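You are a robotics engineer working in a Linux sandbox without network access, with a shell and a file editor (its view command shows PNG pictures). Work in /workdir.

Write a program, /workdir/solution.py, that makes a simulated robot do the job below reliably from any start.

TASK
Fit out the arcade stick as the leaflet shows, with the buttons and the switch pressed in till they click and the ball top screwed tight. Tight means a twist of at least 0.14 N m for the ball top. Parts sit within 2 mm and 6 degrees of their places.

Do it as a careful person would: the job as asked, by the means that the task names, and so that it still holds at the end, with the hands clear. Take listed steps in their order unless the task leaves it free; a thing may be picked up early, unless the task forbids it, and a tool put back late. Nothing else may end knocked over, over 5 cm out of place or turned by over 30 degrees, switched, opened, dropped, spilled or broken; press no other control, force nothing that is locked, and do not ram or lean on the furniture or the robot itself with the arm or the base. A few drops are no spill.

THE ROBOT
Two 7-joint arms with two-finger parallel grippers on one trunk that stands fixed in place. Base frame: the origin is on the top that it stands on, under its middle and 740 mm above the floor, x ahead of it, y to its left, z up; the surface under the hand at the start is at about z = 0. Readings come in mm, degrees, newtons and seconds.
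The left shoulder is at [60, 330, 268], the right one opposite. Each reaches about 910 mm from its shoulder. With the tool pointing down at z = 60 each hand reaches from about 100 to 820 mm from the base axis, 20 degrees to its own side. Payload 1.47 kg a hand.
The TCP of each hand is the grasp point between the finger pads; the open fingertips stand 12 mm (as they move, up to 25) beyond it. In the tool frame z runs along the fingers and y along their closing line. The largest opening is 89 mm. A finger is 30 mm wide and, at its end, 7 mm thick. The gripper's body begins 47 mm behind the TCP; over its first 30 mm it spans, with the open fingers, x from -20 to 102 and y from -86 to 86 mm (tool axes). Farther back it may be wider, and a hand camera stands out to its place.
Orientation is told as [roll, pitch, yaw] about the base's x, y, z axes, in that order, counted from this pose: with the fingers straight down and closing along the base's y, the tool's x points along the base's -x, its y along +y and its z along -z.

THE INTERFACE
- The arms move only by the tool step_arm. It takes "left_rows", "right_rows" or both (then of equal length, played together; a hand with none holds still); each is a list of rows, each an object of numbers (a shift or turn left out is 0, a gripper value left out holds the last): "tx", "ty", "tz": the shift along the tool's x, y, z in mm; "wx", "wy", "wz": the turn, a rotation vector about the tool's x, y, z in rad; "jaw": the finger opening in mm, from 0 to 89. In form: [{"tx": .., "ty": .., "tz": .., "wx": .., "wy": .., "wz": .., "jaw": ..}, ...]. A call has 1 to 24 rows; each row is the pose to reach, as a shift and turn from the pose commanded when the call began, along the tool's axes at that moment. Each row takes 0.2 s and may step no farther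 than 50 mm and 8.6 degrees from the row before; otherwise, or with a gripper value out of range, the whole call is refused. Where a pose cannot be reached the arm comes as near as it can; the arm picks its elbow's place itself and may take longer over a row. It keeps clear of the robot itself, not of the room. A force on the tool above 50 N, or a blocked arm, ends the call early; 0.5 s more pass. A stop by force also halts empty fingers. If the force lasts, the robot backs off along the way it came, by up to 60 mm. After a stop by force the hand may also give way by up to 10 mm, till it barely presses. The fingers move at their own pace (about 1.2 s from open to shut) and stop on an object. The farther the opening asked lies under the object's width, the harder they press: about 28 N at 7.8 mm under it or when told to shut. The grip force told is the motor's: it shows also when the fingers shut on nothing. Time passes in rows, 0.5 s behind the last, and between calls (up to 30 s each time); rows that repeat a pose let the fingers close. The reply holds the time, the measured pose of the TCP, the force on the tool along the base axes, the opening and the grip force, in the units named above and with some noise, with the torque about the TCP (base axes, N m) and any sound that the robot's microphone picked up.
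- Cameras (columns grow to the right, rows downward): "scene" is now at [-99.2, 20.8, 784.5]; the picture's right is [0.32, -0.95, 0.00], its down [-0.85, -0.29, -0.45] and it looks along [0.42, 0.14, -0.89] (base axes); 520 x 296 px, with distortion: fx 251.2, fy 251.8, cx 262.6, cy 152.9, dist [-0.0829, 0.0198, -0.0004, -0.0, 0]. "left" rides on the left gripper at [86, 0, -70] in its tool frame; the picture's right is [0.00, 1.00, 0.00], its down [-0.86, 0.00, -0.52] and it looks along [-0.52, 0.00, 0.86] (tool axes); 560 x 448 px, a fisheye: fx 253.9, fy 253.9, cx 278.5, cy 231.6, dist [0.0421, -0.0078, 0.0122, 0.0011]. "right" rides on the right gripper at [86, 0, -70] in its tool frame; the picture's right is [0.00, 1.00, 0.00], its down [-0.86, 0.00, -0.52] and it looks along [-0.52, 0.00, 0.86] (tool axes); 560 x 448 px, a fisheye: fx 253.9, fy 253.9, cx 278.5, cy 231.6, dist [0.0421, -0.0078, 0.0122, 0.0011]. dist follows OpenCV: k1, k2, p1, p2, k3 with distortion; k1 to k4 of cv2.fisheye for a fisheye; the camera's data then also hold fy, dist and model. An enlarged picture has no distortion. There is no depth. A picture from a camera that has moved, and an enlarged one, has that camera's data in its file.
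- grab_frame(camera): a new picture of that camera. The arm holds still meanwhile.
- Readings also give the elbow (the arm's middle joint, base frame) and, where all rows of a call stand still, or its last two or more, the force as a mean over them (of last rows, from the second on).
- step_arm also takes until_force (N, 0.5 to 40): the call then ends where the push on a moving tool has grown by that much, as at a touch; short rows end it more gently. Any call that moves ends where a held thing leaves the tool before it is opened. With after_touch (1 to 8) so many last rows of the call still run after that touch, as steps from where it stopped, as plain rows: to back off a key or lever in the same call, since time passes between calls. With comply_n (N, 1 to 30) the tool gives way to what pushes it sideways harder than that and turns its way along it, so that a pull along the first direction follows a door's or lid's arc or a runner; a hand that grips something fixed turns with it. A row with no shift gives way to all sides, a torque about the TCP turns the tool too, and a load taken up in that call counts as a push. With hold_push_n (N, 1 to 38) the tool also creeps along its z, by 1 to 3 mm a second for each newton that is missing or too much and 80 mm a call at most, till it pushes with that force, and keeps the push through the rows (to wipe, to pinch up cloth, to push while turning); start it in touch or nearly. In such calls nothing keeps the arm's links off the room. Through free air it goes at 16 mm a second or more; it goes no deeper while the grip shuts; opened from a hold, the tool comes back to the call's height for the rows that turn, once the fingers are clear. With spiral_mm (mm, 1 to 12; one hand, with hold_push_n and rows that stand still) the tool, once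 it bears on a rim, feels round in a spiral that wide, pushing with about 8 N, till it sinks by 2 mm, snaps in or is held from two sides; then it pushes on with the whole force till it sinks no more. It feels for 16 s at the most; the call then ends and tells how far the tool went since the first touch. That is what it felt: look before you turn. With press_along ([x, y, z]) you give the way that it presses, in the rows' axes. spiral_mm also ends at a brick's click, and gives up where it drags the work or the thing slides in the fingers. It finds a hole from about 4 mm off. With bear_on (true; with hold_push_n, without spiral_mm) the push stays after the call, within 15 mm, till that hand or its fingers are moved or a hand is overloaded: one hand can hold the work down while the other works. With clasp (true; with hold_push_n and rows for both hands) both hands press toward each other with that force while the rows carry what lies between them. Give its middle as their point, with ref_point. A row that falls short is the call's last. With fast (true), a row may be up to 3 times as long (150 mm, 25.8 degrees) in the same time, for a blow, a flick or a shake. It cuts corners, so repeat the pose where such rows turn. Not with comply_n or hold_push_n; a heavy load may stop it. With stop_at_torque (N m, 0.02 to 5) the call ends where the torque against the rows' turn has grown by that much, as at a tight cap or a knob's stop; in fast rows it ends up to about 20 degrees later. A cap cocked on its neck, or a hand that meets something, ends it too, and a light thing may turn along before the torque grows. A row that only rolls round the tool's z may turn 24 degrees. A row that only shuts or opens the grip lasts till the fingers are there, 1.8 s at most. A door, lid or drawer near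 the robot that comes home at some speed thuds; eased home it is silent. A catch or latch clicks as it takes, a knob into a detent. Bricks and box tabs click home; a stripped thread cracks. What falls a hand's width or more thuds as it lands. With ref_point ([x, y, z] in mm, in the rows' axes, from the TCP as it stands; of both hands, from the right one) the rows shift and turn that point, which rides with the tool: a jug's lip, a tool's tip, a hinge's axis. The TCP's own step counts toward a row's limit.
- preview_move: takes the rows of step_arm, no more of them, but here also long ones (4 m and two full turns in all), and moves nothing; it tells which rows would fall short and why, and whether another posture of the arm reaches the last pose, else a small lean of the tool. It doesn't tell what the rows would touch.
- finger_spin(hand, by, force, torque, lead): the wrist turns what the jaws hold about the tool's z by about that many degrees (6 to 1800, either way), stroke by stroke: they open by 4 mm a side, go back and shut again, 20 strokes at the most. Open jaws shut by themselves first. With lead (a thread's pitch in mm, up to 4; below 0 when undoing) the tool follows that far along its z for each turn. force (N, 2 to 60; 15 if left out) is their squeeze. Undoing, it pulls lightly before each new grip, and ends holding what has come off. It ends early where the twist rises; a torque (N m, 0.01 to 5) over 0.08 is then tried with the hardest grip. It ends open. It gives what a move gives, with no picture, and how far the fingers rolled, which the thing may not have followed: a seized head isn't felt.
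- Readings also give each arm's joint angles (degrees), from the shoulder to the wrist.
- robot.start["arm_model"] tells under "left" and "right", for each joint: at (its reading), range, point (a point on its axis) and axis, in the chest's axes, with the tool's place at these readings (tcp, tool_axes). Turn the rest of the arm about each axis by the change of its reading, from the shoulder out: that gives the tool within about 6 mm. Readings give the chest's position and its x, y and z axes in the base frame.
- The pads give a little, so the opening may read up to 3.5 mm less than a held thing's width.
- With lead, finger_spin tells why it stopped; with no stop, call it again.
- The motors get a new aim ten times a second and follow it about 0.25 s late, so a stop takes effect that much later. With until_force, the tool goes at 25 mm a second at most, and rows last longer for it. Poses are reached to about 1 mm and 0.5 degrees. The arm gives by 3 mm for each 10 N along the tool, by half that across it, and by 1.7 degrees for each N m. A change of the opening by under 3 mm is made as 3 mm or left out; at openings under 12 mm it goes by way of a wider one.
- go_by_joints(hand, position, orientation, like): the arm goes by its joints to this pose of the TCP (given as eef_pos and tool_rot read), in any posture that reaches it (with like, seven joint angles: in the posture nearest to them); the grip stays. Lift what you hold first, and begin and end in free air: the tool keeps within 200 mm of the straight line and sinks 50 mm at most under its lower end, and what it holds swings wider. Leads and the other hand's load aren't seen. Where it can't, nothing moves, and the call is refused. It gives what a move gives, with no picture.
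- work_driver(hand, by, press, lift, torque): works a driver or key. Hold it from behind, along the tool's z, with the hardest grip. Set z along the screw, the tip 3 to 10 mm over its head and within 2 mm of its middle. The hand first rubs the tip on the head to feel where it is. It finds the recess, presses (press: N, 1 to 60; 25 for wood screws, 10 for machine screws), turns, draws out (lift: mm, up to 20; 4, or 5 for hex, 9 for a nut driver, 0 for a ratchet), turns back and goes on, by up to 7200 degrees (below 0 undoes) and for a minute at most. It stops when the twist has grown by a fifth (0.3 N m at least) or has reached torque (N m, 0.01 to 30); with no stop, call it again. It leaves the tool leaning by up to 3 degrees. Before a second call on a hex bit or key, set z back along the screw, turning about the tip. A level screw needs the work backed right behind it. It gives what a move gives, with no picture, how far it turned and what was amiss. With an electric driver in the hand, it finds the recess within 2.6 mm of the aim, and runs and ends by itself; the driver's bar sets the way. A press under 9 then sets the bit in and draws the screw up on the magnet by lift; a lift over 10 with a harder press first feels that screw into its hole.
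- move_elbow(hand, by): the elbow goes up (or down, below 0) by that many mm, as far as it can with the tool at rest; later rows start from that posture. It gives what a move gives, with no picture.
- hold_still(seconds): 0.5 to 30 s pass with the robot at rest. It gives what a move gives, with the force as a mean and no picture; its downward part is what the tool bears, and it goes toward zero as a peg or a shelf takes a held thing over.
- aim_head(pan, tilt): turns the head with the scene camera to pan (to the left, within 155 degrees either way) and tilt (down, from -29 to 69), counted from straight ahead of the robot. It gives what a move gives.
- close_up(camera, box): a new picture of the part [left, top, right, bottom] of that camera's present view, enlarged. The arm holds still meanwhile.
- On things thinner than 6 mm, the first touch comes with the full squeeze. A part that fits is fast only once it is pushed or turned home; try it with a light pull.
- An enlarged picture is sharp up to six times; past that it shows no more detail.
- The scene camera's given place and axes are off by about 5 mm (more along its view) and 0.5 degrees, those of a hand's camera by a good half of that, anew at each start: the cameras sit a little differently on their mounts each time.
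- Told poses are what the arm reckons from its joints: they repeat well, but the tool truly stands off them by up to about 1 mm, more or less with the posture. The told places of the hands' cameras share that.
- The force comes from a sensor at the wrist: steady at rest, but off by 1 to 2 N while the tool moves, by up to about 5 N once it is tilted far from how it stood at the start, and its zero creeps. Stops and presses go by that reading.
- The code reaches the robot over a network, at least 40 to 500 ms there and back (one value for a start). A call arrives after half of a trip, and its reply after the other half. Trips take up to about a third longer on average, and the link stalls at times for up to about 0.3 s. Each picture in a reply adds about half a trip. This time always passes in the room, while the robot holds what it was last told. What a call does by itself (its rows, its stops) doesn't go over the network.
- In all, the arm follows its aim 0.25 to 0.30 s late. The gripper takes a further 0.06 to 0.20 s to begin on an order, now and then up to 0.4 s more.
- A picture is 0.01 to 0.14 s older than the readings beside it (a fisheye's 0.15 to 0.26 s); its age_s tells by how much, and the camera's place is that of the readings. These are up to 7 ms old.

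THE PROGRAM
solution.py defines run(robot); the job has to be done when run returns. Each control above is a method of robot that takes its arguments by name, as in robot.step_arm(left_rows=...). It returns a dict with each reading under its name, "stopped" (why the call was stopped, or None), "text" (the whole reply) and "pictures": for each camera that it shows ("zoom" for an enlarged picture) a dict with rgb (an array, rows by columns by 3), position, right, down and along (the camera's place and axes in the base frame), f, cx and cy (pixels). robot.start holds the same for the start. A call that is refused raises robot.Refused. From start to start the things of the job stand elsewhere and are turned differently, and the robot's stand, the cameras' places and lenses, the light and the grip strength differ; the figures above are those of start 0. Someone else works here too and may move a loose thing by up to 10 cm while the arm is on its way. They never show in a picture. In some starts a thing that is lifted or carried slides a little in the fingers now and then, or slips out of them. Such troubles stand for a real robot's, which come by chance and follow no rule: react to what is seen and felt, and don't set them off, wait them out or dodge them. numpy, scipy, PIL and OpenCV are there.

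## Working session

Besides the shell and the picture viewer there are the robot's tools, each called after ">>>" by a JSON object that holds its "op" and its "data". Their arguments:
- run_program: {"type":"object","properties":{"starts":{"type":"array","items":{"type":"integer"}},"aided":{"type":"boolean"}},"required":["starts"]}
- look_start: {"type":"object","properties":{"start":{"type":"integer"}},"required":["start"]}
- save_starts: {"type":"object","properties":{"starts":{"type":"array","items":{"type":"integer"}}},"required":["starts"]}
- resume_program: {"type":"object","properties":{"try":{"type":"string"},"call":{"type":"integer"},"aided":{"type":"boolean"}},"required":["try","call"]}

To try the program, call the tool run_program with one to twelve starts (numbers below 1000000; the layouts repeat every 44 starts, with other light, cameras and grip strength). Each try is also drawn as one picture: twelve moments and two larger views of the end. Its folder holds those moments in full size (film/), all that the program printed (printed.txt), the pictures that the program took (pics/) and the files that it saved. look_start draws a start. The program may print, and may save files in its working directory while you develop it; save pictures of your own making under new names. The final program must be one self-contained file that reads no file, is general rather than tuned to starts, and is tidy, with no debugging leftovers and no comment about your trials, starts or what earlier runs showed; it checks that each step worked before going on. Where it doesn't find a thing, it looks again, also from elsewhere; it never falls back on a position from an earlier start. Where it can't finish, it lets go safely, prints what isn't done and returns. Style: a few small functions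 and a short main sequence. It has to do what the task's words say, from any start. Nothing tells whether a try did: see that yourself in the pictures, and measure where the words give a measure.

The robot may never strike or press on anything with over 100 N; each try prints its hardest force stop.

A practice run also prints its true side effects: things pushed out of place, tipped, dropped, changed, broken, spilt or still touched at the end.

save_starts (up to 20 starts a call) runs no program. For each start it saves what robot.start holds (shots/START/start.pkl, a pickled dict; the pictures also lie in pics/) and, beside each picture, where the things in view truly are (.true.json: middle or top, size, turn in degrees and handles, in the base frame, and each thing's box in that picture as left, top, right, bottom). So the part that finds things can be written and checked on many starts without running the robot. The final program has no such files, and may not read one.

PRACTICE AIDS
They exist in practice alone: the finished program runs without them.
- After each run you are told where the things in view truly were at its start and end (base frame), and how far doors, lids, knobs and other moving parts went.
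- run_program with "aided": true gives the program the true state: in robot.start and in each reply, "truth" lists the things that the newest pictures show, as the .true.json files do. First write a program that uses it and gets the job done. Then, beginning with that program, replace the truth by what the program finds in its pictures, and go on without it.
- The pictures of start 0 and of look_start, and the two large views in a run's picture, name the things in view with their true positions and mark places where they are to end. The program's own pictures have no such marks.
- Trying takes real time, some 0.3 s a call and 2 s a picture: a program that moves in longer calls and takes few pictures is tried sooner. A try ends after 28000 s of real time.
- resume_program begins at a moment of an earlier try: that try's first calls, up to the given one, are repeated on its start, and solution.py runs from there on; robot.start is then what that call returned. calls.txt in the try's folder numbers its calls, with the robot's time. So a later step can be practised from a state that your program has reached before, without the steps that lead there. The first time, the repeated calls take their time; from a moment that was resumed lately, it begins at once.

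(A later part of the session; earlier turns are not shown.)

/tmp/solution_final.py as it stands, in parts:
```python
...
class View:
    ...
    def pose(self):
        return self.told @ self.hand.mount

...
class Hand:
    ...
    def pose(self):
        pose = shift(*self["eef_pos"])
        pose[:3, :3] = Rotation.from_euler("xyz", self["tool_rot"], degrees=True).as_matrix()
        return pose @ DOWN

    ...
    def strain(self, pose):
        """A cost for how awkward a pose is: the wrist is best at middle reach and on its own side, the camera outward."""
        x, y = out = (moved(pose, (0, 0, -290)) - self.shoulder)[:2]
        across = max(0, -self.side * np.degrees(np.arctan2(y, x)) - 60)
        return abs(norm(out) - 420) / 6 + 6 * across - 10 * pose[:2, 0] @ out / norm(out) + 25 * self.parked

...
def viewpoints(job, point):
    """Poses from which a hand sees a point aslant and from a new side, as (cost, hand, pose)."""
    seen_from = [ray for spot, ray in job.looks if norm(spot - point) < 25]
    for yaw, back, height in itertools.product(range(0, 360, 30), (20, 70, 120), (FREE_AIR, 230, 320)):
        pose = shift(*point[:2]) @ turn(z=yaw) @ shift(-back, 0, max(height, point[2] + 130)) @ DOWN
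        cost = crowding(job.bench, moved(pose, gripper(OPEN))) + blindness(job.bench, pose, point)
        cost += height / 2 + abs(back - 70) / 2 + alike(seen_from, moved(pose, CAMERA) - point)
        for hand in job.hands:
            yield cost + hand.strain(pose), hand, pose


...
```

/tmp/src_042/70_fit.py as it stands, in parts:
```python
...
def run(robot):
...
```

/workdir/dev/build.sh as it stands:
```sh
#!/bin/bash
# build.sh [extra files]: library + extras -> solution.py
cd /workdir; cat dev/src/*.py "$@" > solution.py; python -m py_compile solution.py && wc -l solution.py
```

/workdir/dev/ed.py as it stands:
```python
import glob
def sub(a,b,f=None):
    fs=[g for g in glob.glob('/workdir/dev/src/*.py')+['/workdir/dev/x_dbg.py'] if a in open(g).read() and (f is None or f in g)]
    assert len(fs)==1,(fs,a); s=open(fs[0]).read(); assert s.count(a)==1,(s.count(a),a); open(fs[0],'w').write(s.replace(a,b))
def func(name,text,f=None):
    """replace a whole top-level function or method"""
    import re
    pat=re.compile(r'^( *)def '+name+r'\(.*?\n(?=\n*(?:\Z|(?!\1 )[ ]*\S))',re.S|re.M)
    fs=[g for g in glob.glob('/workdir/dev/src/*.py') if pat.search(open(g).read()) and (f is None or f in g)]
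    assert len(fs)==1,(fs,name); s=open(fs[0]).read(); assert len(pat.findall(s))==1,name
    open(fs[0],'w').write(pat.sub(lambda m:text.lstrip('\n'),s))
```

```bash
cd /workdir; python - <<'E'
import sys; sys.path.insert(0,'/workdir/dev')
from ed import *
sub('''            yield cost + hand.strain(pose), hand, pose
''','''            folded = max(0, 170 - norm((pose[:3, 3] - hand.shoulder)[:2]))
            yield cost + hand.strain(pose) + 4 * folded, hand, pose
''')
E
dev/build.sh; cp solution.py /tmp/solution_final2.py; diff /tmp/solution_final.py solution.py; python -m pyflakes solution.py 2>/dev/null
```

```text
1450 solution.py
374c374,375
<         mask = view.tinted(self.colour, *["purple"] * (self.colour in ("blue", "red")))
---
>         masks = [view.tinted(self.colour, *["purple"] * (self.colour in ("blue", "red")))]
>         off_panel = (view.tinted("grey") * view.in_sight).mean() < 0.3
377c378,380
<             mask = (mask | view.tinted("tray") & (blue / green > 0.7 + 0.14 * view.light)) & (view.light > 0.2)
---
>             glare = view.tinted("grey") & (view.rgb.min(axis=2) > 220) & off_panel
>             pale = view.tinted("white", "tray") & (view.light > 0.2) | glare
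>             masks = [pale & (blue / green > least) for least in (0.88, 0.7 + 0.14 * np.minimum(view.light, 1.2))]
379,380c382,383
<             glare = self.shape is WASHER and (view.tinted("grey") * view.in_sight).mean() < 0.3
<             mask = view.light < np.where(view.tinted("grey", "white"), 2 if glare else 0.5, 0.33)
---
>             glare = self.shape is WASHER and off_panel
>             masks = [view.light < np.where(view.tinted("grey", "white"), 2 if glare else 0.5, 0.33)]
382c385,386
<             mask = grown(grown(opened(mask, 2), 20), -20)
---
>             masks = [grown(grown(opened(mask, 2), 20), -20) for mask in masks]
>         mask, value = np.mean(masks, axis=0), view.rgb.max(axis=2)
384,385c388
<             value = view.rgb.max(axis=2)
<             mask &= value > 0.8 * cv2.morphologyEx(value, cv2.MORPH_CLOSE, disc(12))
---
>             mask *= value > 0.8 * cv2.morphologyEx(value, cv2.MORPH_CLOSE, disc(12))
450c453,455
<         guesses = guesses[:1] + sorted(guesses[1:-1], key=lambda guess: -guess[0])[:6] + guesses[1:][-1:]
---
>         score, first = guesses[0]
>         nudged = [(score - 0.04, shift(x, y) @ first) for x, y in ((3, 0), (-3, 0), (0, 3), (0, -3))]
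>         guesses = guesses[:1] + nudged + sorted(guesses[1:-1], key=lambda guess: -guess[0])[:6] + guesses[1:][-1:]
953c958,959
<             yield cost + hand.strain(pose), hand, pose
---
>             folded = max(0, 170 - norm((pose[:3, 3] - hand.shoulder)[:2]))
>             yield cost + hand.strain(pose) + 4 * folded, hand, pose
```

>>> {"op": "run_program", "data": {"starts": [38,39,40,41,42,43]}}

```text
start 38: the program ran to its end; ended at 1258 s after 685 calls; force stops 0; side effects: none; picture: runs/044_start38/film.png
truly, at the start (base frame, mm): shaft sleeve middle [459.0, 128.0, 16.0], turned 157.0 degrees; dust washer middle [324.0, 234.0, 13.0], turned 90.0 degrees; large arcade button middle [527.0, -239.0, 14.0], turned -63.0 degrees; large arcade button middle [313.0, 347.0, 14.0], turned -180.0 degrees; large arcade button middle [434.0, -223.0, 18.0], turned -124.0 degrees; large arcade button middle [109.0, 159.0, 14.0], turned -33.0 degrees; large arcade button middle [473.0, -58.0, 14.0], turned 57.0 degrees; large arcade button middle [164.0, 6.0, 14.0], turned 14.0 degrees; large arcade button middle [451.0, 220.0, 18.0], turned -132.0 degrees; large arcade button middle [415.0, -341.0, 14.0], turned 173.0 degrees; small arcade button middle [500.0, -310.0, 14.0], turned -103.0 degrees; small arcade button middle [261.0, 314.0, 18.0], turned -158.0 degrees; small arcade button middle [207.0, -236.0, 14.0], turned -155.0 degrees; rocker switch middle [469.0, 30.0, 8.0], turned 10.0 degrees; ball top middle [596.0, 336.0, 17.0], turned 122.0 degrees; kitting tray middle [352.0, -225.0, 4.0], turned -90.0 degrees
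truly, at the end (base frame, mm): shaft sleeve middle [327.0, 109.0, 68.0], turned 23.0 degrees; dust washer middle [327.0, 109.0, 56.0], turned 73.0 degrees; large arcade button middle [345.0, 19.0, 50.0], turned -16.0 degrees; large arcade button middle [313.0, -98.0, 50.0], turned 17.0 degrees; large arcade button middle [304.0, 19.0, 50.0], turned -87.0 degrees; large arcade button middle [319.0, -20.0, 50.0], turned -72.0 degrees; large arcade button middle [360.0, -59.0, 50.0], turned -137.0 degrees; large arcade button middle [354.0, -98.0, 50.0], turned -123.0 degrees; large arcade button middle [319.0, -59.0, 50.0], turned -148.0 degrees; large arcade button middle [360.0, -20.0, 50.0], turned 140.0 degrees; small arcade button middle [408.0, -79.0, 50.0], turned -115.0 degrees; small arcade button middle [408.0, -41.0, 50.0], turned 112.0 degrees; small arcade button middle [408.0, -3.0, 50.0], turned -109.0 degrees; rocker switch middle [405.0, 133.0, 51.0], turned 90.0 degrees; ball top middle [327.0, 109.0, 101.0], turned 147.0 degrees
the white small button: it is not in the fingers
The stick is fitted out.

start 39: the program ran to its end; ended at 1260 s after 648 calls; force stops 0; side effects: none; picture: runs/044_start39/film.png
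truly, at the start (base frame, mm): shaft sleeve middle [507.0, 349.0, 16.0], turned 133.0 degrees; dust washer middle [331.0, 229.0, 13.0], turned 87.0 degrees; large arcade button middle [370.0, -380.0, 14.0], turned -130.0 degrees; large arcade button middle [79.0, 192.0, 14.0], turned -130.0 degrees; large arcade button middle [196.0, -29.0, 14.0], turned 12.0 degrees; large arcade button middle [168.0, 132.0, 14.0], turned 33.0 degrees; large arcade button middle [445.0, -341.0, 14.0], turned 51.0 degrees; large arcade button middle [160.0, -168.0, 14.0], turned 95.0 degrees; large arcade button middle [334.0, 291.0, 18.0], turned -93.0 degrees; large arcade button middle [455.0, -265.0, 18.0], turned 145.0 degrees; small arcade button middle [213.0, -296.0, 14.0], turned 150.0 degrees; small arcade button middle [294.0, 375.0, 14.0], turned 17.0 degrees; small arcade button middle [127.0, -65.0, 14.0], turned 26.0 degrees; rocker switch middle [461.0, -202.0, 12.0], turned 9.0 degrees; ball top middle [435.0, 353.0, 17.0], turned 114.0 degrees; kitting tray middle [358.0, -216.0, 4.0], turned -93.0 degrees
truly, at the end (base frame, mm): shaft sleeve middle [326.0, 109.0, 68.0], turned 137.0 degrees; dust washer middle [326.0, 108.0, 56.0], turned 33.0 degrees; large arcade button middle [345.0, 19.0, 50.0], turned -12.0 degrees; large arcade button middle [359.0, -20.0, 50.0], turned -152.0 degrees; large arcade button middle [360.0, -59.0, 50.0], turned -168.0 degrees; large arcade button middle [354.0, -98.0, 50.0], turned -85.0 degrees; large arcade button middle [304.0, 18.0, 50.0], turned -174.0 degrees; large arcade button middle [318.0, -21.0, 50.0], turned 96.0 degrees; large arcade button middle [319.0, -60.0, 50.0], turned -77.0 degrees; large arcade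 button middle [313.0, -99.0, 50.0], turned 131.0 degrees; small arcade button middle [407.0, -3.0, 50.0], turned -147.0 degrees; small arcade button middle [408.0, -41.0, 50.0], turned -119.0 degrees; small arcade button middle [408.0, -79.0, 50.0], turned 43.0 degrees; rocker switch middle [405.0, 133.0, 51.0], turned -90.0 degrees; ball top middle [327.0, 109.0, 101.0], turned 153.0 degrees
The stick is fitted out.

start 40: the program ran to its end; ended at 1596 s after 803 calls; force stops 0; side effects: none; picture: runs/044_start40/film.png
truly, at the start (base frame, mm): shaft sleeve middle [483.0, 399.0, 16.0], turned -107.0 degrees; dust washer middle [324.0, 434.0, 13.0], turned 90.0 degrees; large arcade button middle [432.0, -160.0, 14.0], turned -75.0 degrees; large arcade button middle [461.0, 569.0, 14.0], turned 175.0 degrees; large arcade button middle [177.0, 329.0, 14.0], turned 100.0 degrees; large arcade button middle [145.0, 411.0, 14.0], turned 100.0 degrees; large arcade button middle [108.0, -106.0, 14.0], turned -61.0 degrees; large arcade button middle [174.0, 155.0, 14.0], turned -58.0 degrees; large arcade button middle [428.0, 502.0, 18.0], turned 75.0 degrees; large arcade button middle [474.0, 79.0, 14.0], turned -174.0 degrees; small arcade button middle [302.0, -30.0, 18.0], turned 36.0 degrees; small arcade button middle [205.0, 457.0, 14.0], turned -165.0 degrees; small arcade button middle [222.0, -9.0, 18.0], turned 55.0 degrees; rocker switch middle [381.0, -121.0, 8.0], turned -141.0 degrees; ball top middle [539.0, 543.0, 17.0], turned 19.0 degrees; kitting tray middle [352.0, 465.0, 9.0], turned -90.0 degrees
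truly, at the end (base frame, mm): shaft sleeve middle [327.0, 308.0, 68.0], turned 160.0 degrees; dust washer middle [327.0, 309.0, 56.0], turned -178.0 degrees; large arcade button middle [319.0, 140.0, 50.0], turned -79.0 degrees; large arcade button middle [313.0, 101.0, 50.0], turned 73.0 degrees; large arcade button middle [304.0, 218.0, 50.0], turned -33.0 degrees; large arcade button middle [319.0, 179.0, 50.0], turned 177.0 degrees; large arcade button middle [360.0, 141.0, 50.0], turned -5.0 degrees; large arcade button middle [354.0, 102.0, 50.0], turned -177.0 degrees; large arcade button middle [345.0, 219.0, 50.0], turned -27.0 degrees; large arcade button middle [360.0, 180.0, 50.0], turned -56.0 degrees; small arcade button middle [407.0, 197.0, 50.0], turned 108.0 degrees; small arcade button middle [408.0, 159.0, 50.0], turned 48.0 degrees; small arcade button middle [408.0, 121.0, 50.0], turned 101.0 degrees; rocker switch middle [405.0, 333.0, 51.0], turned 90.0 degrees; ball top middle [327.0, 308.0, 101.0], turned 62.0 degrees
The stick is fitted out.

start 41: the program ran to its end; ended at 1443 s after 712 calls; force stops 0; side effects: none; picture: runs/044_start41/film.png
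truly, at the start (base frame, mm): shaft sleeve middle [162.0, 142.0, 16.0], turned -146.0 degrees; dust washer middle [335.0, 229.0, 13.0], turned 91.0 degrees; large arcade button middle [194.0, -329.0, 14.0], turned -145.0 degrees; large arcade button middle [478.0, 127.0, 14.0], turned 90.0 degrees; large arcade button middle [367.0, -211.0, 18.0], turned 8.0 degrees; large arcade button middle [460.0, 354.0, 14.0], turned 56.0 degrees; large arcade button middle [119.0, -90.0, 14.0], turned 76.0 degrees; large arcade button middle [288.0, -397.0, 14.0], turned 24.0 degrees; large arcade button middle [521.0, 383.0, 14.0], turned -147.0 degrees; large arcade button middle [283.0, -192.0, 18.0], turned -143.0 degrees; small arcade button middle [364.0, -376.0, 14.0], turned 156.0 degrees; small arcade button middle [101.0, 164.0, 14.0], turned 68.0 degrees; small arcade button middle [203.0, -146.0, 14.0], turned -138.0 degrees; rocker switch middle [565.0, -230.0, 8.0], turned -12.0 degrees; ball top middle [394.0, 377.0, 17.0], turned -160.0 degrees; kitting tray middle [364.0, -225.0, 4.0], turned -96.0 degrees
truly, at the end (base frame, mm): shaft sleeve middle [326.0, 109.0, 68.0], turned -172.0 degrees; dust washer middle [327.0, 109.0, 56.0], turned 45.0 degrees; large arcade button middle [315.0, -59.0, 50.0], turned 138.0 degrees; large arcade button middle [356.0, -21.0, 50.0], turned 86.0 degrees; large arcade button middle [302.0, 19.0, 50.0], turned 23.0 degrees; large arcade button middle [315.0, -20.0, 50.0], turned -36.0 degrees; large arcade button middle [356.0, -60.0, 50.0], turned -12.0 degrees; large arcade button middle [349.0, -98.0, 50.0], turned -51.0 degrees; large arcade button middle [343.0, 19.0, 50.0], turned 168.0 degrees; large arcade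 button middle [308.0, -98.0, 50.0], turned 94.0 degrees; small arcade button middle [404.0, -80.0, 50.0], turned -143.0 degrees; small arcade button middle [404.0, -42.0, 50.0], turned 8.0 degrees; small arcade button middle [404.0, -4.0, 50.0], turned 161.0 degrees; rocker switch middle [404.0, 132.0, 51.0], turned -91.0 degrees; ball top middle [326.0, 109.0, 101.0], turned -63.0 degrees
the purple switch: it is not in the fingers
the purple switch: it is not in the fingers
the blue large button: the hand does not get there
The stick is fitted out.

start 42: the program ran to its end; ended at 2087 s after 962 calls; force stops 0; side effects: none; picture: runs/044_start42/film.png
truly, at the start (base frame, mm): shaft sleeve middle [531.0, 146.0, 16.0], turned -67.0 degrees; dust washer middle [324.0, 34.0, 13.0], turned 90.0 degrees; large arcade button middle [395.0, -554.0, 14.0], turned 29.0 degrees; large arcade button middle [301.0, 168.0, 14.0], turned -122.0 degrees; large arcade button middle [196.0, -172.0, 14.0], turned -172.0 degrees; large arcade button middle [150.0, 125.0, 14.0], turned -172.0 degrees; large arcade button middle [473.0, -261.0, 14.0], turned 142.0 degrees; large arcade button middle [120.0, -435.0, 14.0], turned -104.0 degrees; large arcade button middle [546.0, 78.0, 14.0], turned 11.0 degrees; large arcade button middle [434.0, -453.0, 18.0], turned 67.0 degrees; small arcade button middle [472.0, -325.0, 14.0], turned -106.0 degrees; small arcade button middle [386.0, 85.0, 18.0], turned 46.0 degrees; small arcade button middle [328.0, -395.0, 18.0], turned 37.0 degrees; rocker switch middle [544.0, -445.0, 8.0], turned 175.0 degrees; ball top middle [247.0, 23.0, 21.0], turned 13.0 degrees; kitting tray middle [352.0, -425.0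, 4.0], turned -90.0 degrees
truly, at the end (base frame, mm): shaft sleeve middle [325.0, -93.0, 68.0], turned -23.0 degrees; dust washer middle [324.0, -93.0, 56.0], turned 146.0 degrees; large arcade button middle [344.0, -183.0, 50.0], turned 155.0 degrees; large arcade button middle [358.0, -222.0, 50.0], turned 81.0 degrees; large arcade button middle [359.0, -261.0, 50.0], turned 127.0 degrees; large arcade button middle [354.0, -300.0, 50.0], turned 69.0 degrees; large arcade button middle [303.0, -183.0, 50.0], turned 35.0 degrees; large arcade button middle [317.0, -222.0, 50.0], turned 169.0 degrees; large arcade button middle [318.0, -261.0, 50.0], turned 113.0 degrees; large arcade button middle [313.0, -300.0, 50.0], turned 9.0 degrees; small arcade button middle [406.0, -204.0, 50.0], turned 102.0 degrees; small arcade button middle [407.0, -242.0, 50.0], turned -2.0 degrees; small arcade button middle [407.0, -280.0, 50.0], turned 83.0 degrees; rocker switch middle [402.0, -68.0, 51.0], turned -89.0 degrees; ball top middle [325.0, -93.0, 101.0], turned 176.0 degrees
the red large button: it slipped out of the fingers
the blue large button: it slipped out of the fingers
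the red ball: its bore is not to be seen
the red ball: its bore is not to be seen
The stick is fitted out.

start 43: the program ran to its end; ended at 1414 s after 696 calls; force stops 0; side effects: none; picture: runs/044_start43/film.png
truly, at the start (base frame, mm): shaft sleeve middle [167.0, 284.0, 16.0], turned -22.0 degrees; dust washer middle [312.0, 226.0, 13.0], turned 89.0 degrees; large arcade button middle [388.0, -359.0, 14.0], turned -120.0 degrees; large arcade button middle [304.0, 282.0, 18.0], turned -63.0 degrees; large arcade button middle [147.0, -211.0, 14.0], turned -158.0 degrees; large arcade button middle [398.0, 228.0, 18.0], turned 17.0 degrees; large arcade button middle [490.0, 79.0, 14.0], turned 168.0 degrees; large arcade button middle [165.0, 72.0, 14.0], turned 8.0 degrees; large arcade button middle [63.0, 152.0, 14.0], turned 174.0 degrees; large arcade button middle [132.0, -54.0, 14.0], turned 151.0 degrees; small arcade button middle [492.0, -382.0, 14.0], turned 101.0 degrees; small arcade button middle [509.0, 307.0, 14.0], turned -110.0 degrees; small arcade button middle [160.0, -116.0, 14.0], turned -61.0 degrees; rocker switch middle [561.0, -238.0, 8.0], turned 41.0 degrees; ball top middle [424.0, 366.0, 17.0], turned 14.0 degrees; leaflet middle [626.0, 27.0, 133.0], turned -89.0 degrees
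truly, at the end (base frame, mm): shaft sleeve middle [327.0, 108.0, 68.0], turned 96.0 degrees; dust washer middle [328.0, 108.0, 56.0], turned -136.0 degrees; large arcade button middle [345.0, 18.0, 50.0], turned 0.0 degrees; large arcade button middle [312.0, -99.0, 50.0], turned -80.0 degrees; large arcade button middle [304.0, 18.0, 50.0], turned -161.0 degrees; large arcade button middle [318.0, -21.0, 50.0], turned -111.0 degrees; large arcade button middle [359.0, -60.0, 50.0], turned 2.0 degrees; large arcade button middle [353.0, -99.0, 50.0], turned 38.0 degrees; large arcade button middle [318.0, -60.0, 50.0], turned 27.0 degrees; large arcade button middle [359.0, -21.0, 50.0], turned 74.0 degrees; small arcade button middle [407.0, -80.0, 50.0], turned 116.0 degrees; small arcade button middle [407.0, -42.0, 50.0], turned -154.0 degrees; small arcade button middle [407.0, -4.0, 50.0], turned -152.0 degrees; rocker switch middle [405.0, 132.0, 51.0], turned 90.0 degrees; ball top middle [327.0, 108.0, 101.0], turned 103.0 degrees
The stick is fitted out.
```

```bash
cd /workdir; cat dev/t_end.py dev/t_leaf.py; python dev/t_end.py '044_*'; cp /tmp/m.png /tmp/end.png; python dev/t_leaf.py '044_*'; cp /tmp/m.png /tmp/leaf.png
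```

```text
# t_end.py RUN...: each try's leaflet (best wide picture) and its panel (last wide picture, before the ball), rectified
import sys, glob, json, re, numpy as np, cv2
sys.path.insert(0, '/workdir'); import solution as S
from PIL import Image
def load(j):
    p = json.load(open(j)); p['rgb'] = np.array(Image.open(j[:-4]+'png').convert('RGB'))
    T = S.shift(*p['position']); T[:3,:3] = np.transpose([p[k] for k in ('right','down','along')]); return p, T
def warp(p, T, P): return cv2.remap(p['rgb'], S.project(p, S.moved(np.linalg.inv(T), P)).astype(np.float32), None, cv2.INTER_CUBIC)
rows = []
for run in sorted(sum((glob.glob('/workdir/runs/'+a) for a in sys.argv[1:]), [])):
    js = [j for j in sorted(glob.glob(run+'/pics/*.json'), key=lambda s: int(re.findall(r'/(\d+)_[a-z]+\.json', s)[0])) if json.load(open(j)).get('model') == 'fisheye']
    p, T = load(js[-1]); c = T[:3,3]+T[:3,2]*(55-T[2,3])/T[2,2]
    class H: mount = np.eye(4)
    v = S.View.__new__(S.View); v.hand, v.picture, v.told, v.rgb, v.hiding = H, p, T, S.blur(p['rgb'], .7), []
    for j in js[2:12]:
        try:
            q, U = load(j); w = S.View.__new__(S.View); w.hand, w.picture, w.told, w.rgb, w.hiding = H, q, U, S.blur(q['rgb'], .7), []
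            case = S.Case(); case.find([w]); break
        except S.Trouble: pass
    x, y = np.mgrid[100:-100:-0.8, 150:-150:-0.8]
    best = None
    for j in js[-4:]:
        q, U = load(j); im = warp(q, U, S.moved(case.pose, np.dstack([x, y, 0*x+58]))); s = (im.mean(2) > 60).mean()
        if best is None or s > best[0]: best = s, im
    film = np.array(Image.open(sorted(glob.glob(run+'/film/*.png'))[-1]).convert('RGB'))
    im = best[1].copy(); cv2.putText(im, run[-7:], (4, 16), 0, .55, (255, 255, 0), 2)
    rows.append((im, film))
n = len(rows); k = 3
Image.fromarray(np.vstack([np.hstack([r[0] for r in rows[i:i+k]]+[0*rows[0][0]]*(k-len(rows[i:i+k]))) for i in range(0, n, k)])).save('/tmp/m.png'); print(rows[0][1].shape)
# t_leaf.py RUN...: each try's leaflet, rectified from the nearest wide picture
import sys, glob, json, re, numpy as np, cv2
sys.path.insert(0, '/workdir'); import solution as S
from PIL import Image
def load(j):
    p = json.load(open(j)); p['rgb'] = np.array(Image.open(j[:-4]+'png').convert('RGB'))
    T = S.shift(*p['position']); T[:3,:3] = np.transpose([p[k] for k in ('right','down','along')]); return p, T
ims = []
for run in sorted(sum((glob.glob('/workdir/runs/'+a) for a in sys.argv[1:]), [])):
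    js = [j for j in sorted(glob.glob(run+'/pics/*.json'), key=lambda s: int(re.findall(r'/(\d+)_[a-z]+\.json', s)[0])) if json.load(open(j)).get('model') == 'fisheye']
    class H: mount = np.eye(4)
    for j in js[2:12]:
        try:
            q, U = load(j); w = S.View.__new__(S.View); w.hand, w.picture, w.told, w.rgb, w.hiding = H, q, U, S.blur(q['rgb'], .7), []
            case = S.Case(); case.find([w]); break
        except S.Trouble: pass
    s, y = np.mgrid[200:-20:-0.85, 210:-170:-0.85]
    P = case.pose[:3,3]+np.dstack([237+0.34*s, y+10, 0.94*s]); best = None
    for j in js:
        q, U = load(j); px = S.project(q, S.moved(np.linalg.inv(U), P))
        im = cv2.remap(q['rgb'], px.astype(np.float32), None, cv2.INTER_CUBIC)
        sc = (im.mean(2) > 70).mean()**3 * np.linalg.norm(np.diff(px, axis=0), axis=2).mean()**.5 * (np.linalg.norm(px-[278,231], axis=2) < 270).mean()**3
        if best is None or sc > best[0]: best = sc, im
    im = best[1].copy(); cv2.putText(im, run[-7:], (4, 16), 0, .55, (255, 255, 0), 2); ims.append(im)
k = 3; ims += [0*ims[0]]*(-len(ims) % k)
Image.fromarray(np.vstack([np.hstack(ims[i:i+k]) for i in range(0, len(ims), k)])).save('/tmp/m.png')
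(400, 640, 3)
```

View /tmp/end.png

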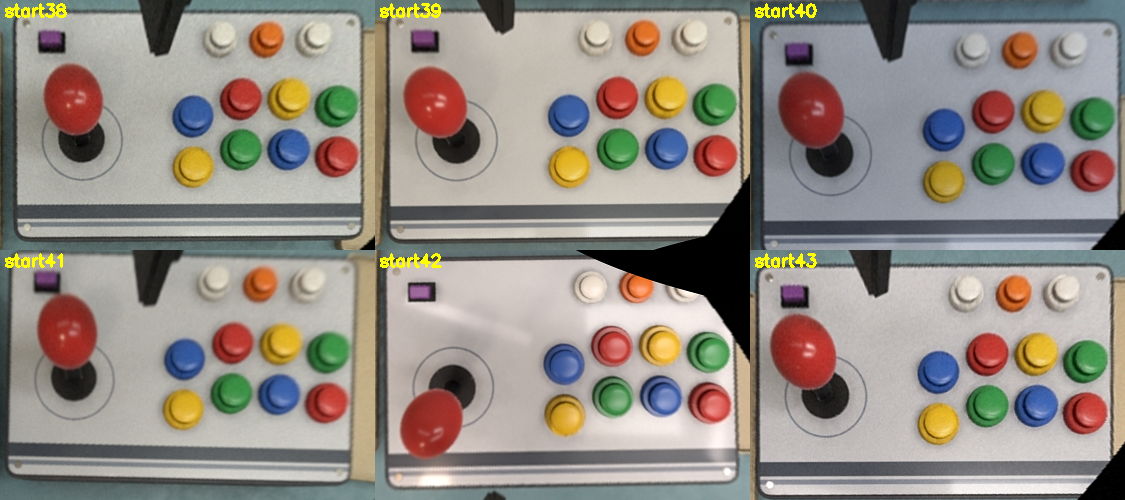

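View /tmp/leaf.png

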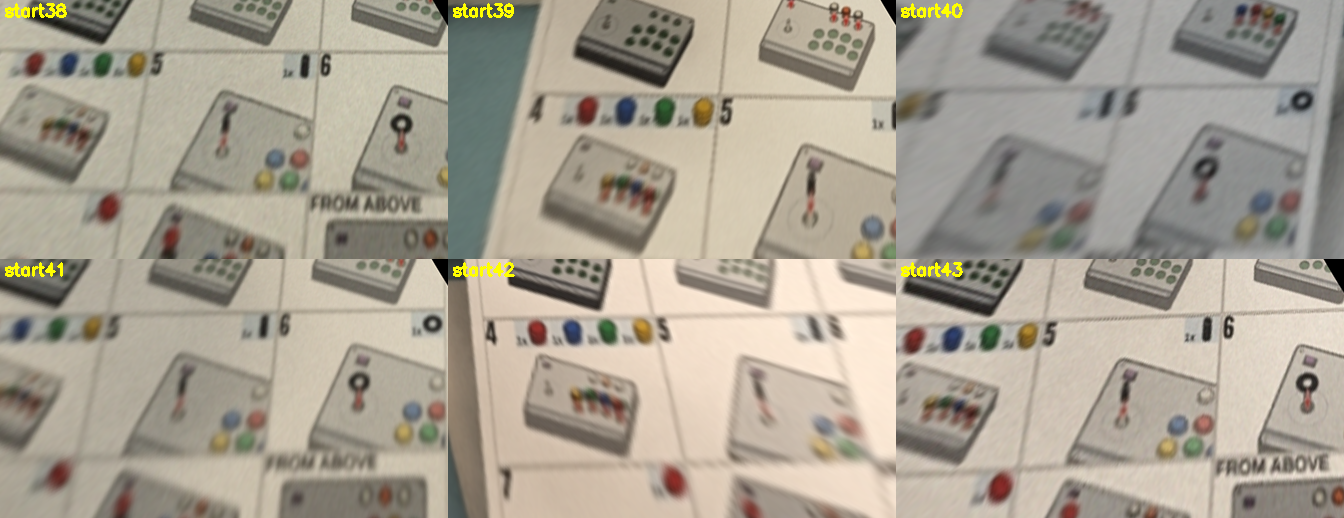

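```bash
cd /workdir; cat dev/t_raw.py; ls runs/044_start41/; head -c 600 runs/044_start41/calls.txt; echo; ls runs/044_start41/pics/*.png | sed 's/.*\///' | tr '\n' ' ' | cut -c1-1200; echo; ls runs/044_start38/pics/*.png | sed 's/.*\///' | tr '\n' ' ' | cut -c1-1000
```

```text
# t_raw.py run size cols calls...: raw pictures
exec(open('/workdir/dev/lib.py').read())
H,V,s=load(f'/workdir/runs/{sys.argv[1]}/views.pkl'); ims=[]
for n in map(int,sys.argv[4:]):
    v=min(V,key=lambda v:abs(v.tag[1]-n)); im=v.picture['rgb'].copy(); cv2.putText(im,str(v.tag[1]),(4,24),0,.8,(255,255,0),2); ims.append(im)
tile(ims,int(sys.argv[3]),size=int(sys.argv[2]))
calls.txt
film
film.png
pics
printed.txt
solution.py
1 2.0 s go_by_joints
2 4.0 s go_by_joints
3 5.8 s go_by_joints
4 8.1 s go_by_joints
5 10.4 s go_by_joints
6 11.6 s hold_still
7 11.8 s grab_frame
8 14.3 s go_by_joints
9 15.4 s hold_still
10 15.6 s grab_frame
11 18.0 s go_by_joints
12 19.2 s hold_still
13 19.4 s grab_frame
14 21.1 s go_by_joints
15 22.3 s hold_still
16 22.6 s grab_frame
17 25.2 s go_by_joints
18 26.4 s hold_still
19 26.6 s grab_frame
20 28.1 s go_by_joints
21 29.3 s hold_still
22 29.5 s grab_frame
23 32.9 s go_by_joints
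24 37.1 s go_by_joints
25 38.3 s hold_still
26 38.5 s grab_frame
27 41.3 s go_by_joints
28 42.5 s hold_still
000_left.png 000_right.png 000_scene.png 009_right.png 012_right.png 016_right.png 019_right.png 023_right.png 026_right.png 032_right.png 035_right.png 039_right.png 043_right.png 052_left.png 056_left.png 059_left.png 063_left.png 067_left.png 070_left.png 076_left.png 079_left.png 083_left.png 087_left.png 098_zoom.png 104_zoom.png 114_zoom.png 120_right.png 123_right.png 127_right.png 130_right.png 133_right.png 137_right.png 146_left.png 150_left.png 153_left.png 156_left.png 160_left.png 163_left.png 172_zoom.png 178_zoom.png 193_zoom.png 199_zoom.png 210_zoom.png 216_zoom.png 223_right.png 225_zoom.png 245_zoom.png 250_zoom.png 258_right.png 260_zoom.png 281_zoom.png 293_zoom.png 301_right.png 303_zoom.png 318_zoom.png 323_zoom.png 331_right.png 333_zoom.png 351_zoom.png 356_zoom.png 366_left.png 368_zoom.png 383_zoom.png 388_zoom.png 395_left.png 397_zoom.png 418_zoom.png 424_zoom.png 431_right.png 433_zoom.png 449_zoom.png 454_zoom.png 461_right.png 463_zoom.png 478_zoom.png 483_zoom.png 490_right.png 492_zoom.png 511_zoom.png 516_zoom.png 525_left.png 527_zoom.png 548_zoom.png 566_zoom.png 575_zoom.png 582_left.png 584_zoom.png 600_zoom.png 606_zoom.png 611_zoom.png 618_r

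000_left.png 000_right.png 000_scene.png 009_right.png 012_right.png 016_right.png 019_right.png 023_right.png 026_right.png 032_right.png 035_right.png 039_right.png 042_right.png 052_left.png 055_left.png 059_left.png 062_left.png 066_left.png 069_left.png 074_left.png 078_left.png 081_left.png 085_left.png 091_zoom.png 098_zoom.png 113_zoom.png 119_zoom.png 135_zoom.png 141_zoom.png 149_left.png 151_zoom.png 172_zoom.png 184_zoom.png 197_zoom.png 202_right.png 206_right.png 209_right.png 212_right.png 215_right.png 218_right.png 227_left.png 230_left.png 234_left.png 237_left.png 240_left.png 243_left.png 253_zoom.png 264_zoom.png 272_left.png 274_zoom.png 289_zoom.png 299_zoom.png 306_right.png 308_zoom.png 325_zoom.png 331_zoom.png 338_right.png 340_zoom.png 357_zoom.png 363_zoom.png 372_right.png 374_zoom.png 390_zoom.png 395_zoom.png 402_right.png 404_zoom.png 421_zoom.png 427_zoom.png 434_right.png 436_zoom.png 453_zoom.png 458_zoom.png 465_right.png 467_zoom.png 484_zoom.png 4
```

```bash
cd /workdir; cat > dev/t_pics.py <<'E'
# t_pics.py size cols run:name ...
import sys, numpy as np, cv2
from PIL import Image
size,k=int(sys.argv[1]),int(sys.argv[2]); ims=[]; run=None
for a in sys.argv[3:]:
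    if ':' in a: run,a=a.split(':')
    if '_' not in a: a+='_zoom'
    im=cv2.resize(np.array(Image.open(f'/workdir/runs/{run}/pics/{a}.png').convert('RGB')),(size,size),interpolation=cv2.INTER_AREA)
    cv2.putText(im,run[-2:]+' '+a[:3],(3,14),0,.5,(255,255,0),2); ims.append(im)
ims+=[0*ims[0]]*(-len(ims)%k)
Image.fromarray(np.vstack([np.hstack(ims[i:i+k]) for i in range(0,len(ims),k)])).save('/tmp/m.png')
E
python dev/t_pics.py 210 6 044_start41:098 104 114 172 178 193 199 210 216 225 044_start38:172 184 197 253 264 274
```

```text
(no output)
```

View /tmp/m.png

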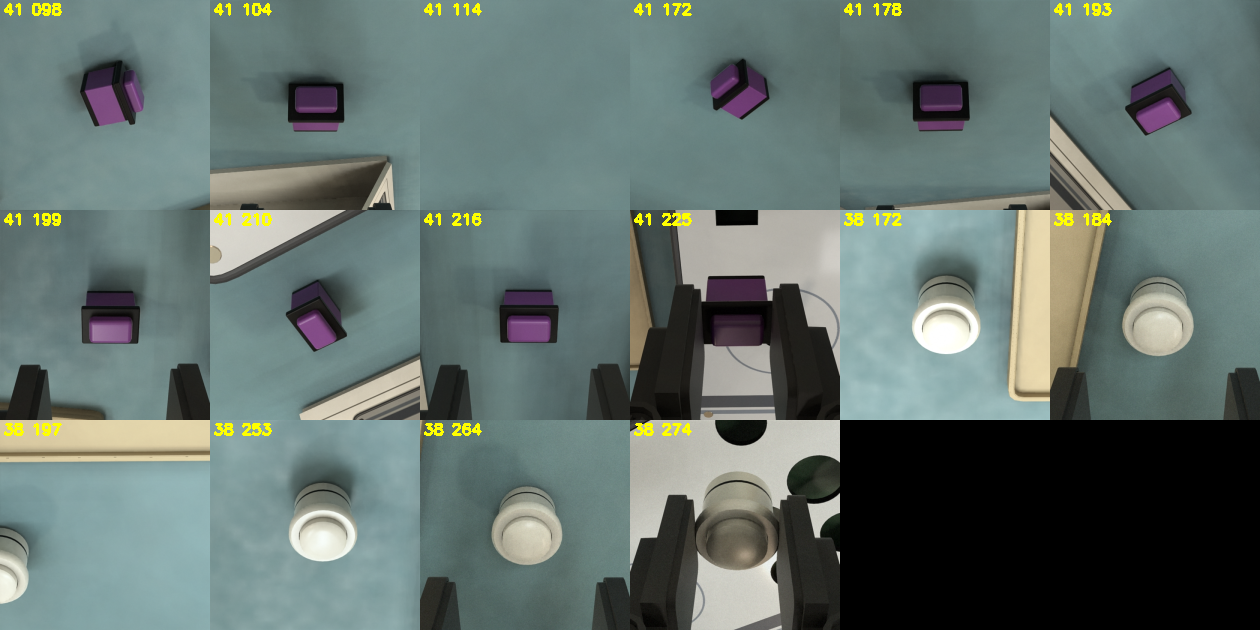

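```bash
cd /workdir; cmp solution.py /tmp/solution_final2.py && echo same
```

```text
same
```

>>> {"op": "run_program", "data": {"starts": [48,52,57,61,75,81]}}

```text
start 48: the program ran to its end; ended at 1311 s after 622 calls; force stops 0; side effects: none; picture: runs/045_start48/film.png
truly, at the start (base frame, mm): shaft sleeve middle [293.0, 382.0, 16.0], turned 94.0 degrees; dust washer middle [270.0, 243.0, 13.0], turned 93.0 degrees; large arcade button middle [464.0, -330.0, 14.0], turned -33.0 degrees; large arcade button middle [471.0, 219.0, 14.0], turned -19.0 degrees; large arcade button middle [387.0, -266.0, 18.0], turned -86.0 degrees; large arcade button middle [383.0, 289.0, 18.0], turned -44.0 degrees; large arcade button middle [550.0, -301.0, 14.0], turned -39.0 degrees; large arcade button middle [338.0, -367.0, 14.0], turned -64.0 degrees; large arcade button middle [310.0, 333.0, 21.0], turned -47.0 degrees; large arcade button middle [492.0, -61.0, 14.0], turned -64.0 degrees; small arcade button middle [254.0, -247.0, 18.0], turned -113.0 degrees; small arcade button middle [153.0, 65.0, 14.0], turned 97.0 degrees; small arcade button middle [120.0, 10.0, 14.0], turned 110.0 degrees; rocker switch middle [95.0, -209.0, 8.0], turned 136.0 degrees; ball top middle [179.0, 286.0, 24.0], turned 10.0 degrees; kitting tray middle [297.0, 275.0, 9.0], turned -87.0 degrees
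truly, at the end (base frame, mm): shaft sleeve middle [326.0, 107.0, 68.0], turned 39.0 degrees; dust washer middle [326.0, 107.0, 56.0], turned 73.0 degrees; large arcade button middle [343.0, 16.0, 50.0], turned -35.0 degrees; large arcade button middle [356.0, -23.0, 50.0], turned -4.0 degrees; large arcade button middle [302.0, 17.0, 50.0], turned -27.0 degrees; large arcade button middle [315.0, -23.0, 50.0], turned -118.0 degrees; large arcade button middle [356.0, -62.0, 50.0], turned -52.0 degrees; large arcade button middle [350.0, -101.0, 50.0], turned -33.0 degrees; large arcade button middle [315.0, -62.0, 50.0], turned -4.0 degrees; large arcade button middle [309.0, -101.0, 50.0], turned -3.0 degrees; small arcade button middle [404.0, -82.0, 50.0], turned -93.0 degrees; small arcade button middle [404.0, -44.0, 50.0], turned 13.0 degrees; small arcade button middle [404.0, -6.0, 50.0], turned 80.0 degrees; rocker switch middle [404.0, 130.0, 51.0], turned 90.0 degrees; ball top middle [325.0, 106.0, 101.0], turned 122.0 degrees
The stick is fitted out.

start 52: the program ran to its end; ended at 1238 s after 640 calls; force stops 0; side effects: none; picture: runs/045_start52/film.png
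truly, at the start (base frame, mm): shaft sleeve middle [240.0, 550.0, 16.0], turned -132.0 degrees; dust washer middle [324.0, 434.0, 13.0], turned 90.0 degrees; large arcade button middle [413.0, -149.0, 14.0], turned -45.0 degrees; large arcade button middle [306.0, 571.0, 14.0], turned 60.0 degrees; large arcade button middle [135.0, -28.0, 14.0], turned 139.0 degrees; large arcade button middle [519.0, 521.0, 14.0], turned -19.0 degrees; large arcade button middle [214.0, -7.0, 14.0], turned -83.0 degrees; large arcade button middle [188.0, 266.0, 14.0], turned 161.0 degrees; large arcade button middle [507.0, 610.0, 14.0], turned -69.0 degrees; large arcade button middle [476.0, 9.0, 18.0], turned 165.0 degrees; small arcade button middle [419.0, -2.0, 18.0], turned 142.0 degrees; small arcade button middle [469.0, 369.0, 14.0], turned 62.0 degrees; small arcade button middle [365.0, -15.0, 18.0], turned 26.0 degrees; rocker switch middle [92.0, 154.0, 8.0], turned 8.0 degrees; ball top middle [136.0, 512.0, 17.0], turned -111.0 degrees; kitting tray middle [352.0, 465.0, 9.0], turned -90.0 degrees
truly, at the end (base frame, mm): shaft sleeve middle [328.0, 308.0, 68.0], turned -68.0 degrees; dust washer middle [327.0, 308.0, 56.0], turned 61.0 degrees; large arcade button middle [346.0, 218.0, 50.0], turned 16.0 degrees; large arcade button middle [360.0, 179.0, 50.0], turned -76.0 degrees; large arcade button middle [305.0, 218.0, 50.0], turned -160.0 degrees; large arcade button middle [354.0, 101.0, 50.0], turned -110.0 degrees; large arcade button middle [360.0, 140.0, 50.0], turned -26.0 degrees; large arcade button middle [319.0, 179.0, 50.0], turned 41.0 degrees; large arcade button middle [319.0, 140.0, 50.0], turned -173.0 degrees; large arcade button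 middle [313.0, 101.0, 50.0], turned 15.0 degrees; small arcade button middle [408.0, 196.0, 50.0], turned 128.0 degrees; small arcade button middle [408.0, 158.0, 50.0], turned 167.0 degrees; small arcade button middle [408.0, 120.0, 50.0], turned 26.0 degrees; rocker switch middle [406.0, 332.0, 51.0], turned 90.0 degrees; ball top middle [328.0, 308.0, 101.0], turned -102.0 degrees
the green large button: the fingers do not get round it
The stick is fitted out.

start 57: the program ran to its end; ended at 1508 s after 869 calls; force stops 0; side effects: none; picture: runs/045_start57/film.png
truly, at the start (base frame, mm): shaft sleeve middle [181.0, 344.0, 16.0], turned 133.0 degrees; dust washer middle [324.0, 284.0, 13.0], turned 90.0 degrees; large arcade button middle [347.0, -256.0, 16.0], turned -178.0 degrees; large arcade button middle [202.0, 71.0, 14.0], turned 28.0 degrees; large arcade button middle [406.0, -197.0, 18.0], turned -102.0 degrees; large arcade button middle [470.0, 149.0, 14.0], turned -79.0 degrees; large arcade button middle [277.0, -267.0, 14.0], turned -162.0 degrees; large arcade button middle [309.0, -156.0, 18.0], turned 59.0 degrees; large arcade button middle [495.0, 217.0, 14.0], turned 85.0 degrees; large arcade button middle [413.0, -313.0, 14.0], turned 130.0 degrees; small arcade button middle [404.0, -127.0, 18.0], turned 115.0 degrees; small arcade button middle [378.0, 408.0, 14.0], turned -52.0 degrees; small arcade button middle [114.0, 116.0, 14.0], turned -54.0 degrees; rocker switch middle [169.0, -170.0, 8.0], turned -103.0 degrees; ball top middle [307.0, 413.0, 17.0], turned -149.0 degrees; arcade stick case middle [340.0, 70.0, 46.0], turned -90.0 degrees
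truly, at the end (base frame, mm): shaft sleeve middle [324.0, 161.0, 68.0], turned -167.0 degrees; dust washer middle [324.0, 162.0, 56.0], turned 180.0 degrees; large arcade button middle [318.0, -8.0, 50.0], turned 73.0 degrees; large arcade button middle [312.0, -47.0, 50.0], turned 125.0 degrees; large arcade button middle [302.0, 70.0, 50.0], turned 5.0 degrees; large arcade button middle [353.0, -46.0, 50.0], turned 14.0 degrees; large arcade button middle [359.0, -7.0, 50.0], turned -70.0 degrees; large arcade button middle [317.0, 31.0, 50.0], turned 2.0 degrees; large arcade button middle [343.0, 71.0, 50.0], turned -96.0 degrees; large arcade button middle [358.0, 32.0, 50.0], turned 72.0 degrees; small arcade button middle [407.0, -26.0, 50.0], turned -86.0 degrees; small arcade button middle [406.0, 12.0, 50.0], turned -156.0 degrees; small arcade button middle [406.0, 50.0, 50.0], turned -128.0 degrees; rocker switch middle [401.0, 186.0, 51.0], turned 91.0 degrees; ball top middle [324.0, 161.0, 101.0], turned -50.0 degrees
the white small button: it is not as it first seemed
the black sleeve: no hand gets there
The stick is fitted out.

start 61: the program ran to its end; ended at 2153 s after 1856 calls; force stops 0; side effects: none; picture: runs/045_start61/film.png
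truly, at the start (base frame, mm): shaft sleeve middle [197.0, 329.0, 23.0], turned 77.0 degrees; dust washer middle [224.0, 234.0, 13.0], turned 90.0 degrees; large arcade button middle [189.0, -315.0, 14.0], turned -3.0 degrees; large arcade button middle [80.0, 43.0, 14.0], turned -138.0 degrees; large arcade button middle [205.0, -370.0, 14.0], turned 109.0 degrees; large arcade button middle [511.0, 277.0, 14.0], turned -35.0 degrees; large arcade button middle [359.0, -342.0, 14.0], turned -155.0 degrees; large arcade button middle [-18.0, -214.0, 14.0], turned 22.0 degrees; large arcade button middle [102.0, 160.0, 14.0], turned -15.0 degrees; large arcade button middle [374.0, -28.0, 14.0], turned 51.0 degrees; small arcade button middle [102.0, -162.0, 14.0], turned 73.0 degrees; small arcade button middle [3.0, 227.0, 14.0], turned -89.0 degrees; small arcade button middle [372.0, -91.0, 14.0], turned -65.0 degrees; rocker switch middle [100.0, -93.0, 8.0], turned 128.0 degrees; ball top middle [43.0, 148.0, 17.0], turned 4.0 degrees; leaflet middle [535.0, -10.0, 133.0], turned -90.0 degrees
truly, at the end (base frame, mm): shaft sleeve middle [197.0, 329.0, 23.0], turned 77.0 degrees; dust washer middle [224.0, 234.0, 13.0], turned 90.0 degrees; large arcade button middle [189.0, -315.0, 14.0], turned -3.0 degrees; large arcade button middle [260.0, -21.0, 50.0], turned 116.0 degrees; large arcade button middle [205.0, 18.0, 50.0], turned 72.0 degrees; large arcade button middle [254.0, -99.0, 50.0], turned 173.0 degrees; large arcade button middle [260.0, -60.0, 50.0], turned -93.0 degrees; large arcade button middle [-18.0, -214.0, 14.0], turned 22.0 degrees; large arcade button middle [246.0, 18.0, 50.0], turned -133.0 degrees; large arcade button middle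 [374.0, -28.0, 14.0], turned 51.0 degrees; small arcade button middle [308.0, -80.0, 50.0], turned 161.0 degrees; small arcade button middle [308.0, -42.0, 50.0], turned 80.0 degrees; small arcade button middle [308.0, -4.0, 50.0], turned 142.0 degrees; rocker switch middle [306.0, 132.0, 51.0], turned -90.0 degrees; ball top middle [43.0, 148.0, 17.0], turned 4.0 degrees; leaflet middle [518.0, 740.0, 133.0], turned -90.0 degrees
the purple switch: it is not in the fingers
the green large button: no hand gets there
the green large button: no hand gets there
the green large button: no hand gets there
the green large button: no hand gets there
Stopped, as it is nowhere to be seen. Not done: the green large button, the blue large button, the red large button, the black sleeve, the black washer, the red ball

start 75: the program ran to its end; ended at 1466 s after 780 calls; force stops 0; side effects: none; picture: runs/045_start75/film.png
truly, at the start (base frame, mm): shaft sleeve middle [377.0, 190.0, 16.0], turned -153.0 degrees; dust washer middle [224.0, 334.0, 13.0], turned 90.0 degrees; large arcade button middle [42.0, -142.0, 14.0], turned -56.0 degrees; large arcade button middle [54.0, 215.0, 14.0], turned 138.0 degrees; large arcade button middle [455.0, -135.0, 14.0], turned -40.0 degrees; large arcade button middle [273.0, 469.0, 14.0], turned 25.0 degrees; large arcade button middle [255.0, -143.0, 18.0], turned 136.0 degrees; large arcade button middle [96.0, 72.0, 14.0], turned -15.0 degrees; large arcade button middle [181.0, 391.0, 18.0], turned 93.0 degrees; large arcade button middle [109.0, 139.0, 14.0], turned 80.0 degrees; small arcade button middle [431.0, -208.0, 14.0], turned 57.0 degrees; small arcade button middle [81.0, 428.0,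 14.0], turned -173.0 degrees; small arcade button middle [157.0, -231.0, 14.0], turned -20.0 degrees; rocker switch middle [168.0, -130.0, 12.0], turned -148.0 degrees; ball top middle [414.0, 460.0, 17.0], turned 5.0 degrees; leaflet middle [503.0, 122.0, 133.0], turned -90.0 degrees
truly, at the end (base frame, mm): shaft sleeve middle [227.0, 208.0, 68.0], turned 26.0 degrees; dust washer middle [227.0, 208.0, 56.0], turned 90.0 degrees; large arcade button middle [245.0, 117.0, 50.0], turned 5.0 degrees; large arcade button middle [211.0, 0.0, 50.0], turned 47.0 degrees; large arcade button middle [204.0, 117.0, 50.0], turned 35.0 degrees; large arcade button middle [252.0, 0.0, 50.0], turned -153.0 degrees; large arcade button middle [258.0, 39.0, 50.0], turned 76.0 degrees; large arcade button middle [218.0, 78.0, 50.0], turned -87.0 degrees; large arcade button middle [217.0, 39.0, 50.0], turned -131.0 degrees; large arcade button middle [259.0, 78.0, 50.0], turned -34.0 degrees; small arcade button middle [307.0, 95.0, 50.0], turned 42.0 degrees; small arcade button middle [307.0, 57.0, 50.0], turned -124.0 degrees; small arcade button middle [306.0, 19.0, 50.0], turned -5.0 degrees; rocker switch middle [305.0, 231.0, 51.0], turned 90.0 degrees; ball top middle [227.0, 207.0, 101.0], turned 39.0 degrees
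The stick is fitted out.

start 81: the program ran to its end; ended at 1582 s after 862 calls; force stops 0; side effects: none; picture: runs/045_start81/film.png
truly, at the start (base frame, mm): shaft sleeve middle [258.0, 273.0, 20.0], turned -99.0 degrees; dust washer middle [323.0, 220.0, 13.0], turned 90.0 degrees; large arcade button middle [69.0, -181.0, 14.0], turned 9.0 degrees; large arcade button middle [366.0, 359.0, 14.0], turned 134.0 degrees; large arcade button middle [481.0, -41.0, 14.0], turned -114.0 degrees; large arcade button middle [536.0, 285.0, 14.0], turned -91.0 degrees; large arcade button middle [497.0, -338.0, 14.0], turned -129.0 degrees; large arcade button middle [166.0, -86.0, 14.0], turned 55.0 degrees; large arcade button middle [173.0, -21.0, 14.0], turned 149.0 degrees; large arcade button middle [175.0, -185.0, 14.0], turned 143.0 degrees; small arcade button middle [321.0, -312.0, 14.0], turned 163.0 degrees; small arcade button middle [166.0, 159.0, 14.0], turned -141.0 degrees; small arcade button middle [308.0, -178.0, 18.0], turned -84.0 degrees; rocker switch middle [205.0, 46.0, 8.0], turned 8.0 degrees; ball top middle [517.0, 372.0, 17.0], turned 129.0 degrees; arcade stick case middle [340.0, 20.0, 46.0], turned -90.0 degrees
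truly, at the end (base frame, mm): shaft sleeve middle [328.0, 109.0, 68.0], turned -97.0 degrees; dust washer middle [329.0, 108.0, 56.0], turned 30.0 degrees; large arcade button middle [319.0, -60.0, 50.0], turned 94.0 degrees; large arcade button middle [313.0, -99.0, 50.0], turned -34.0 degrees; large arcade button middle [360.0, -60.0, 50.0], turned -49.0 degrees; large arcade button middle [319.0, -21.0, 50.0], turned -102.0 degrees; large arcade button middle [305.0, 18.0, 50.0], turned -95.0 degrees; large arcade button middle [354.0, -99.0, 50.0], turned -101.0 degrees; large arcade button middle [346.0, 18.0, 50.0], turned 0.0 degrees; large arcade button middle [360.0, -21.0, 50.0], turned 156.0 degrees; small arcade button middle [408.0, -3.0, 50.0], turned 102.0 degrees; small arcade button middle [408.0, -41.0, 50.0], turned 44.0 degrees; small arcade button middle [408.0, -79.0, 50.0], turned -175.0 degrees; rocker switch middle [406.0, 133.0, 51.0], turned -90.0 degrees; ball top middle [328.0, 108.0, 101.0], turned -178.0 degrees
the orange small button: it slipped out of the fingers
the blue large button: it is not in the fingers
the blue large button: it does not sit in its opening
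the green large button: it is not in the fingers
The stick is fitted out.
```

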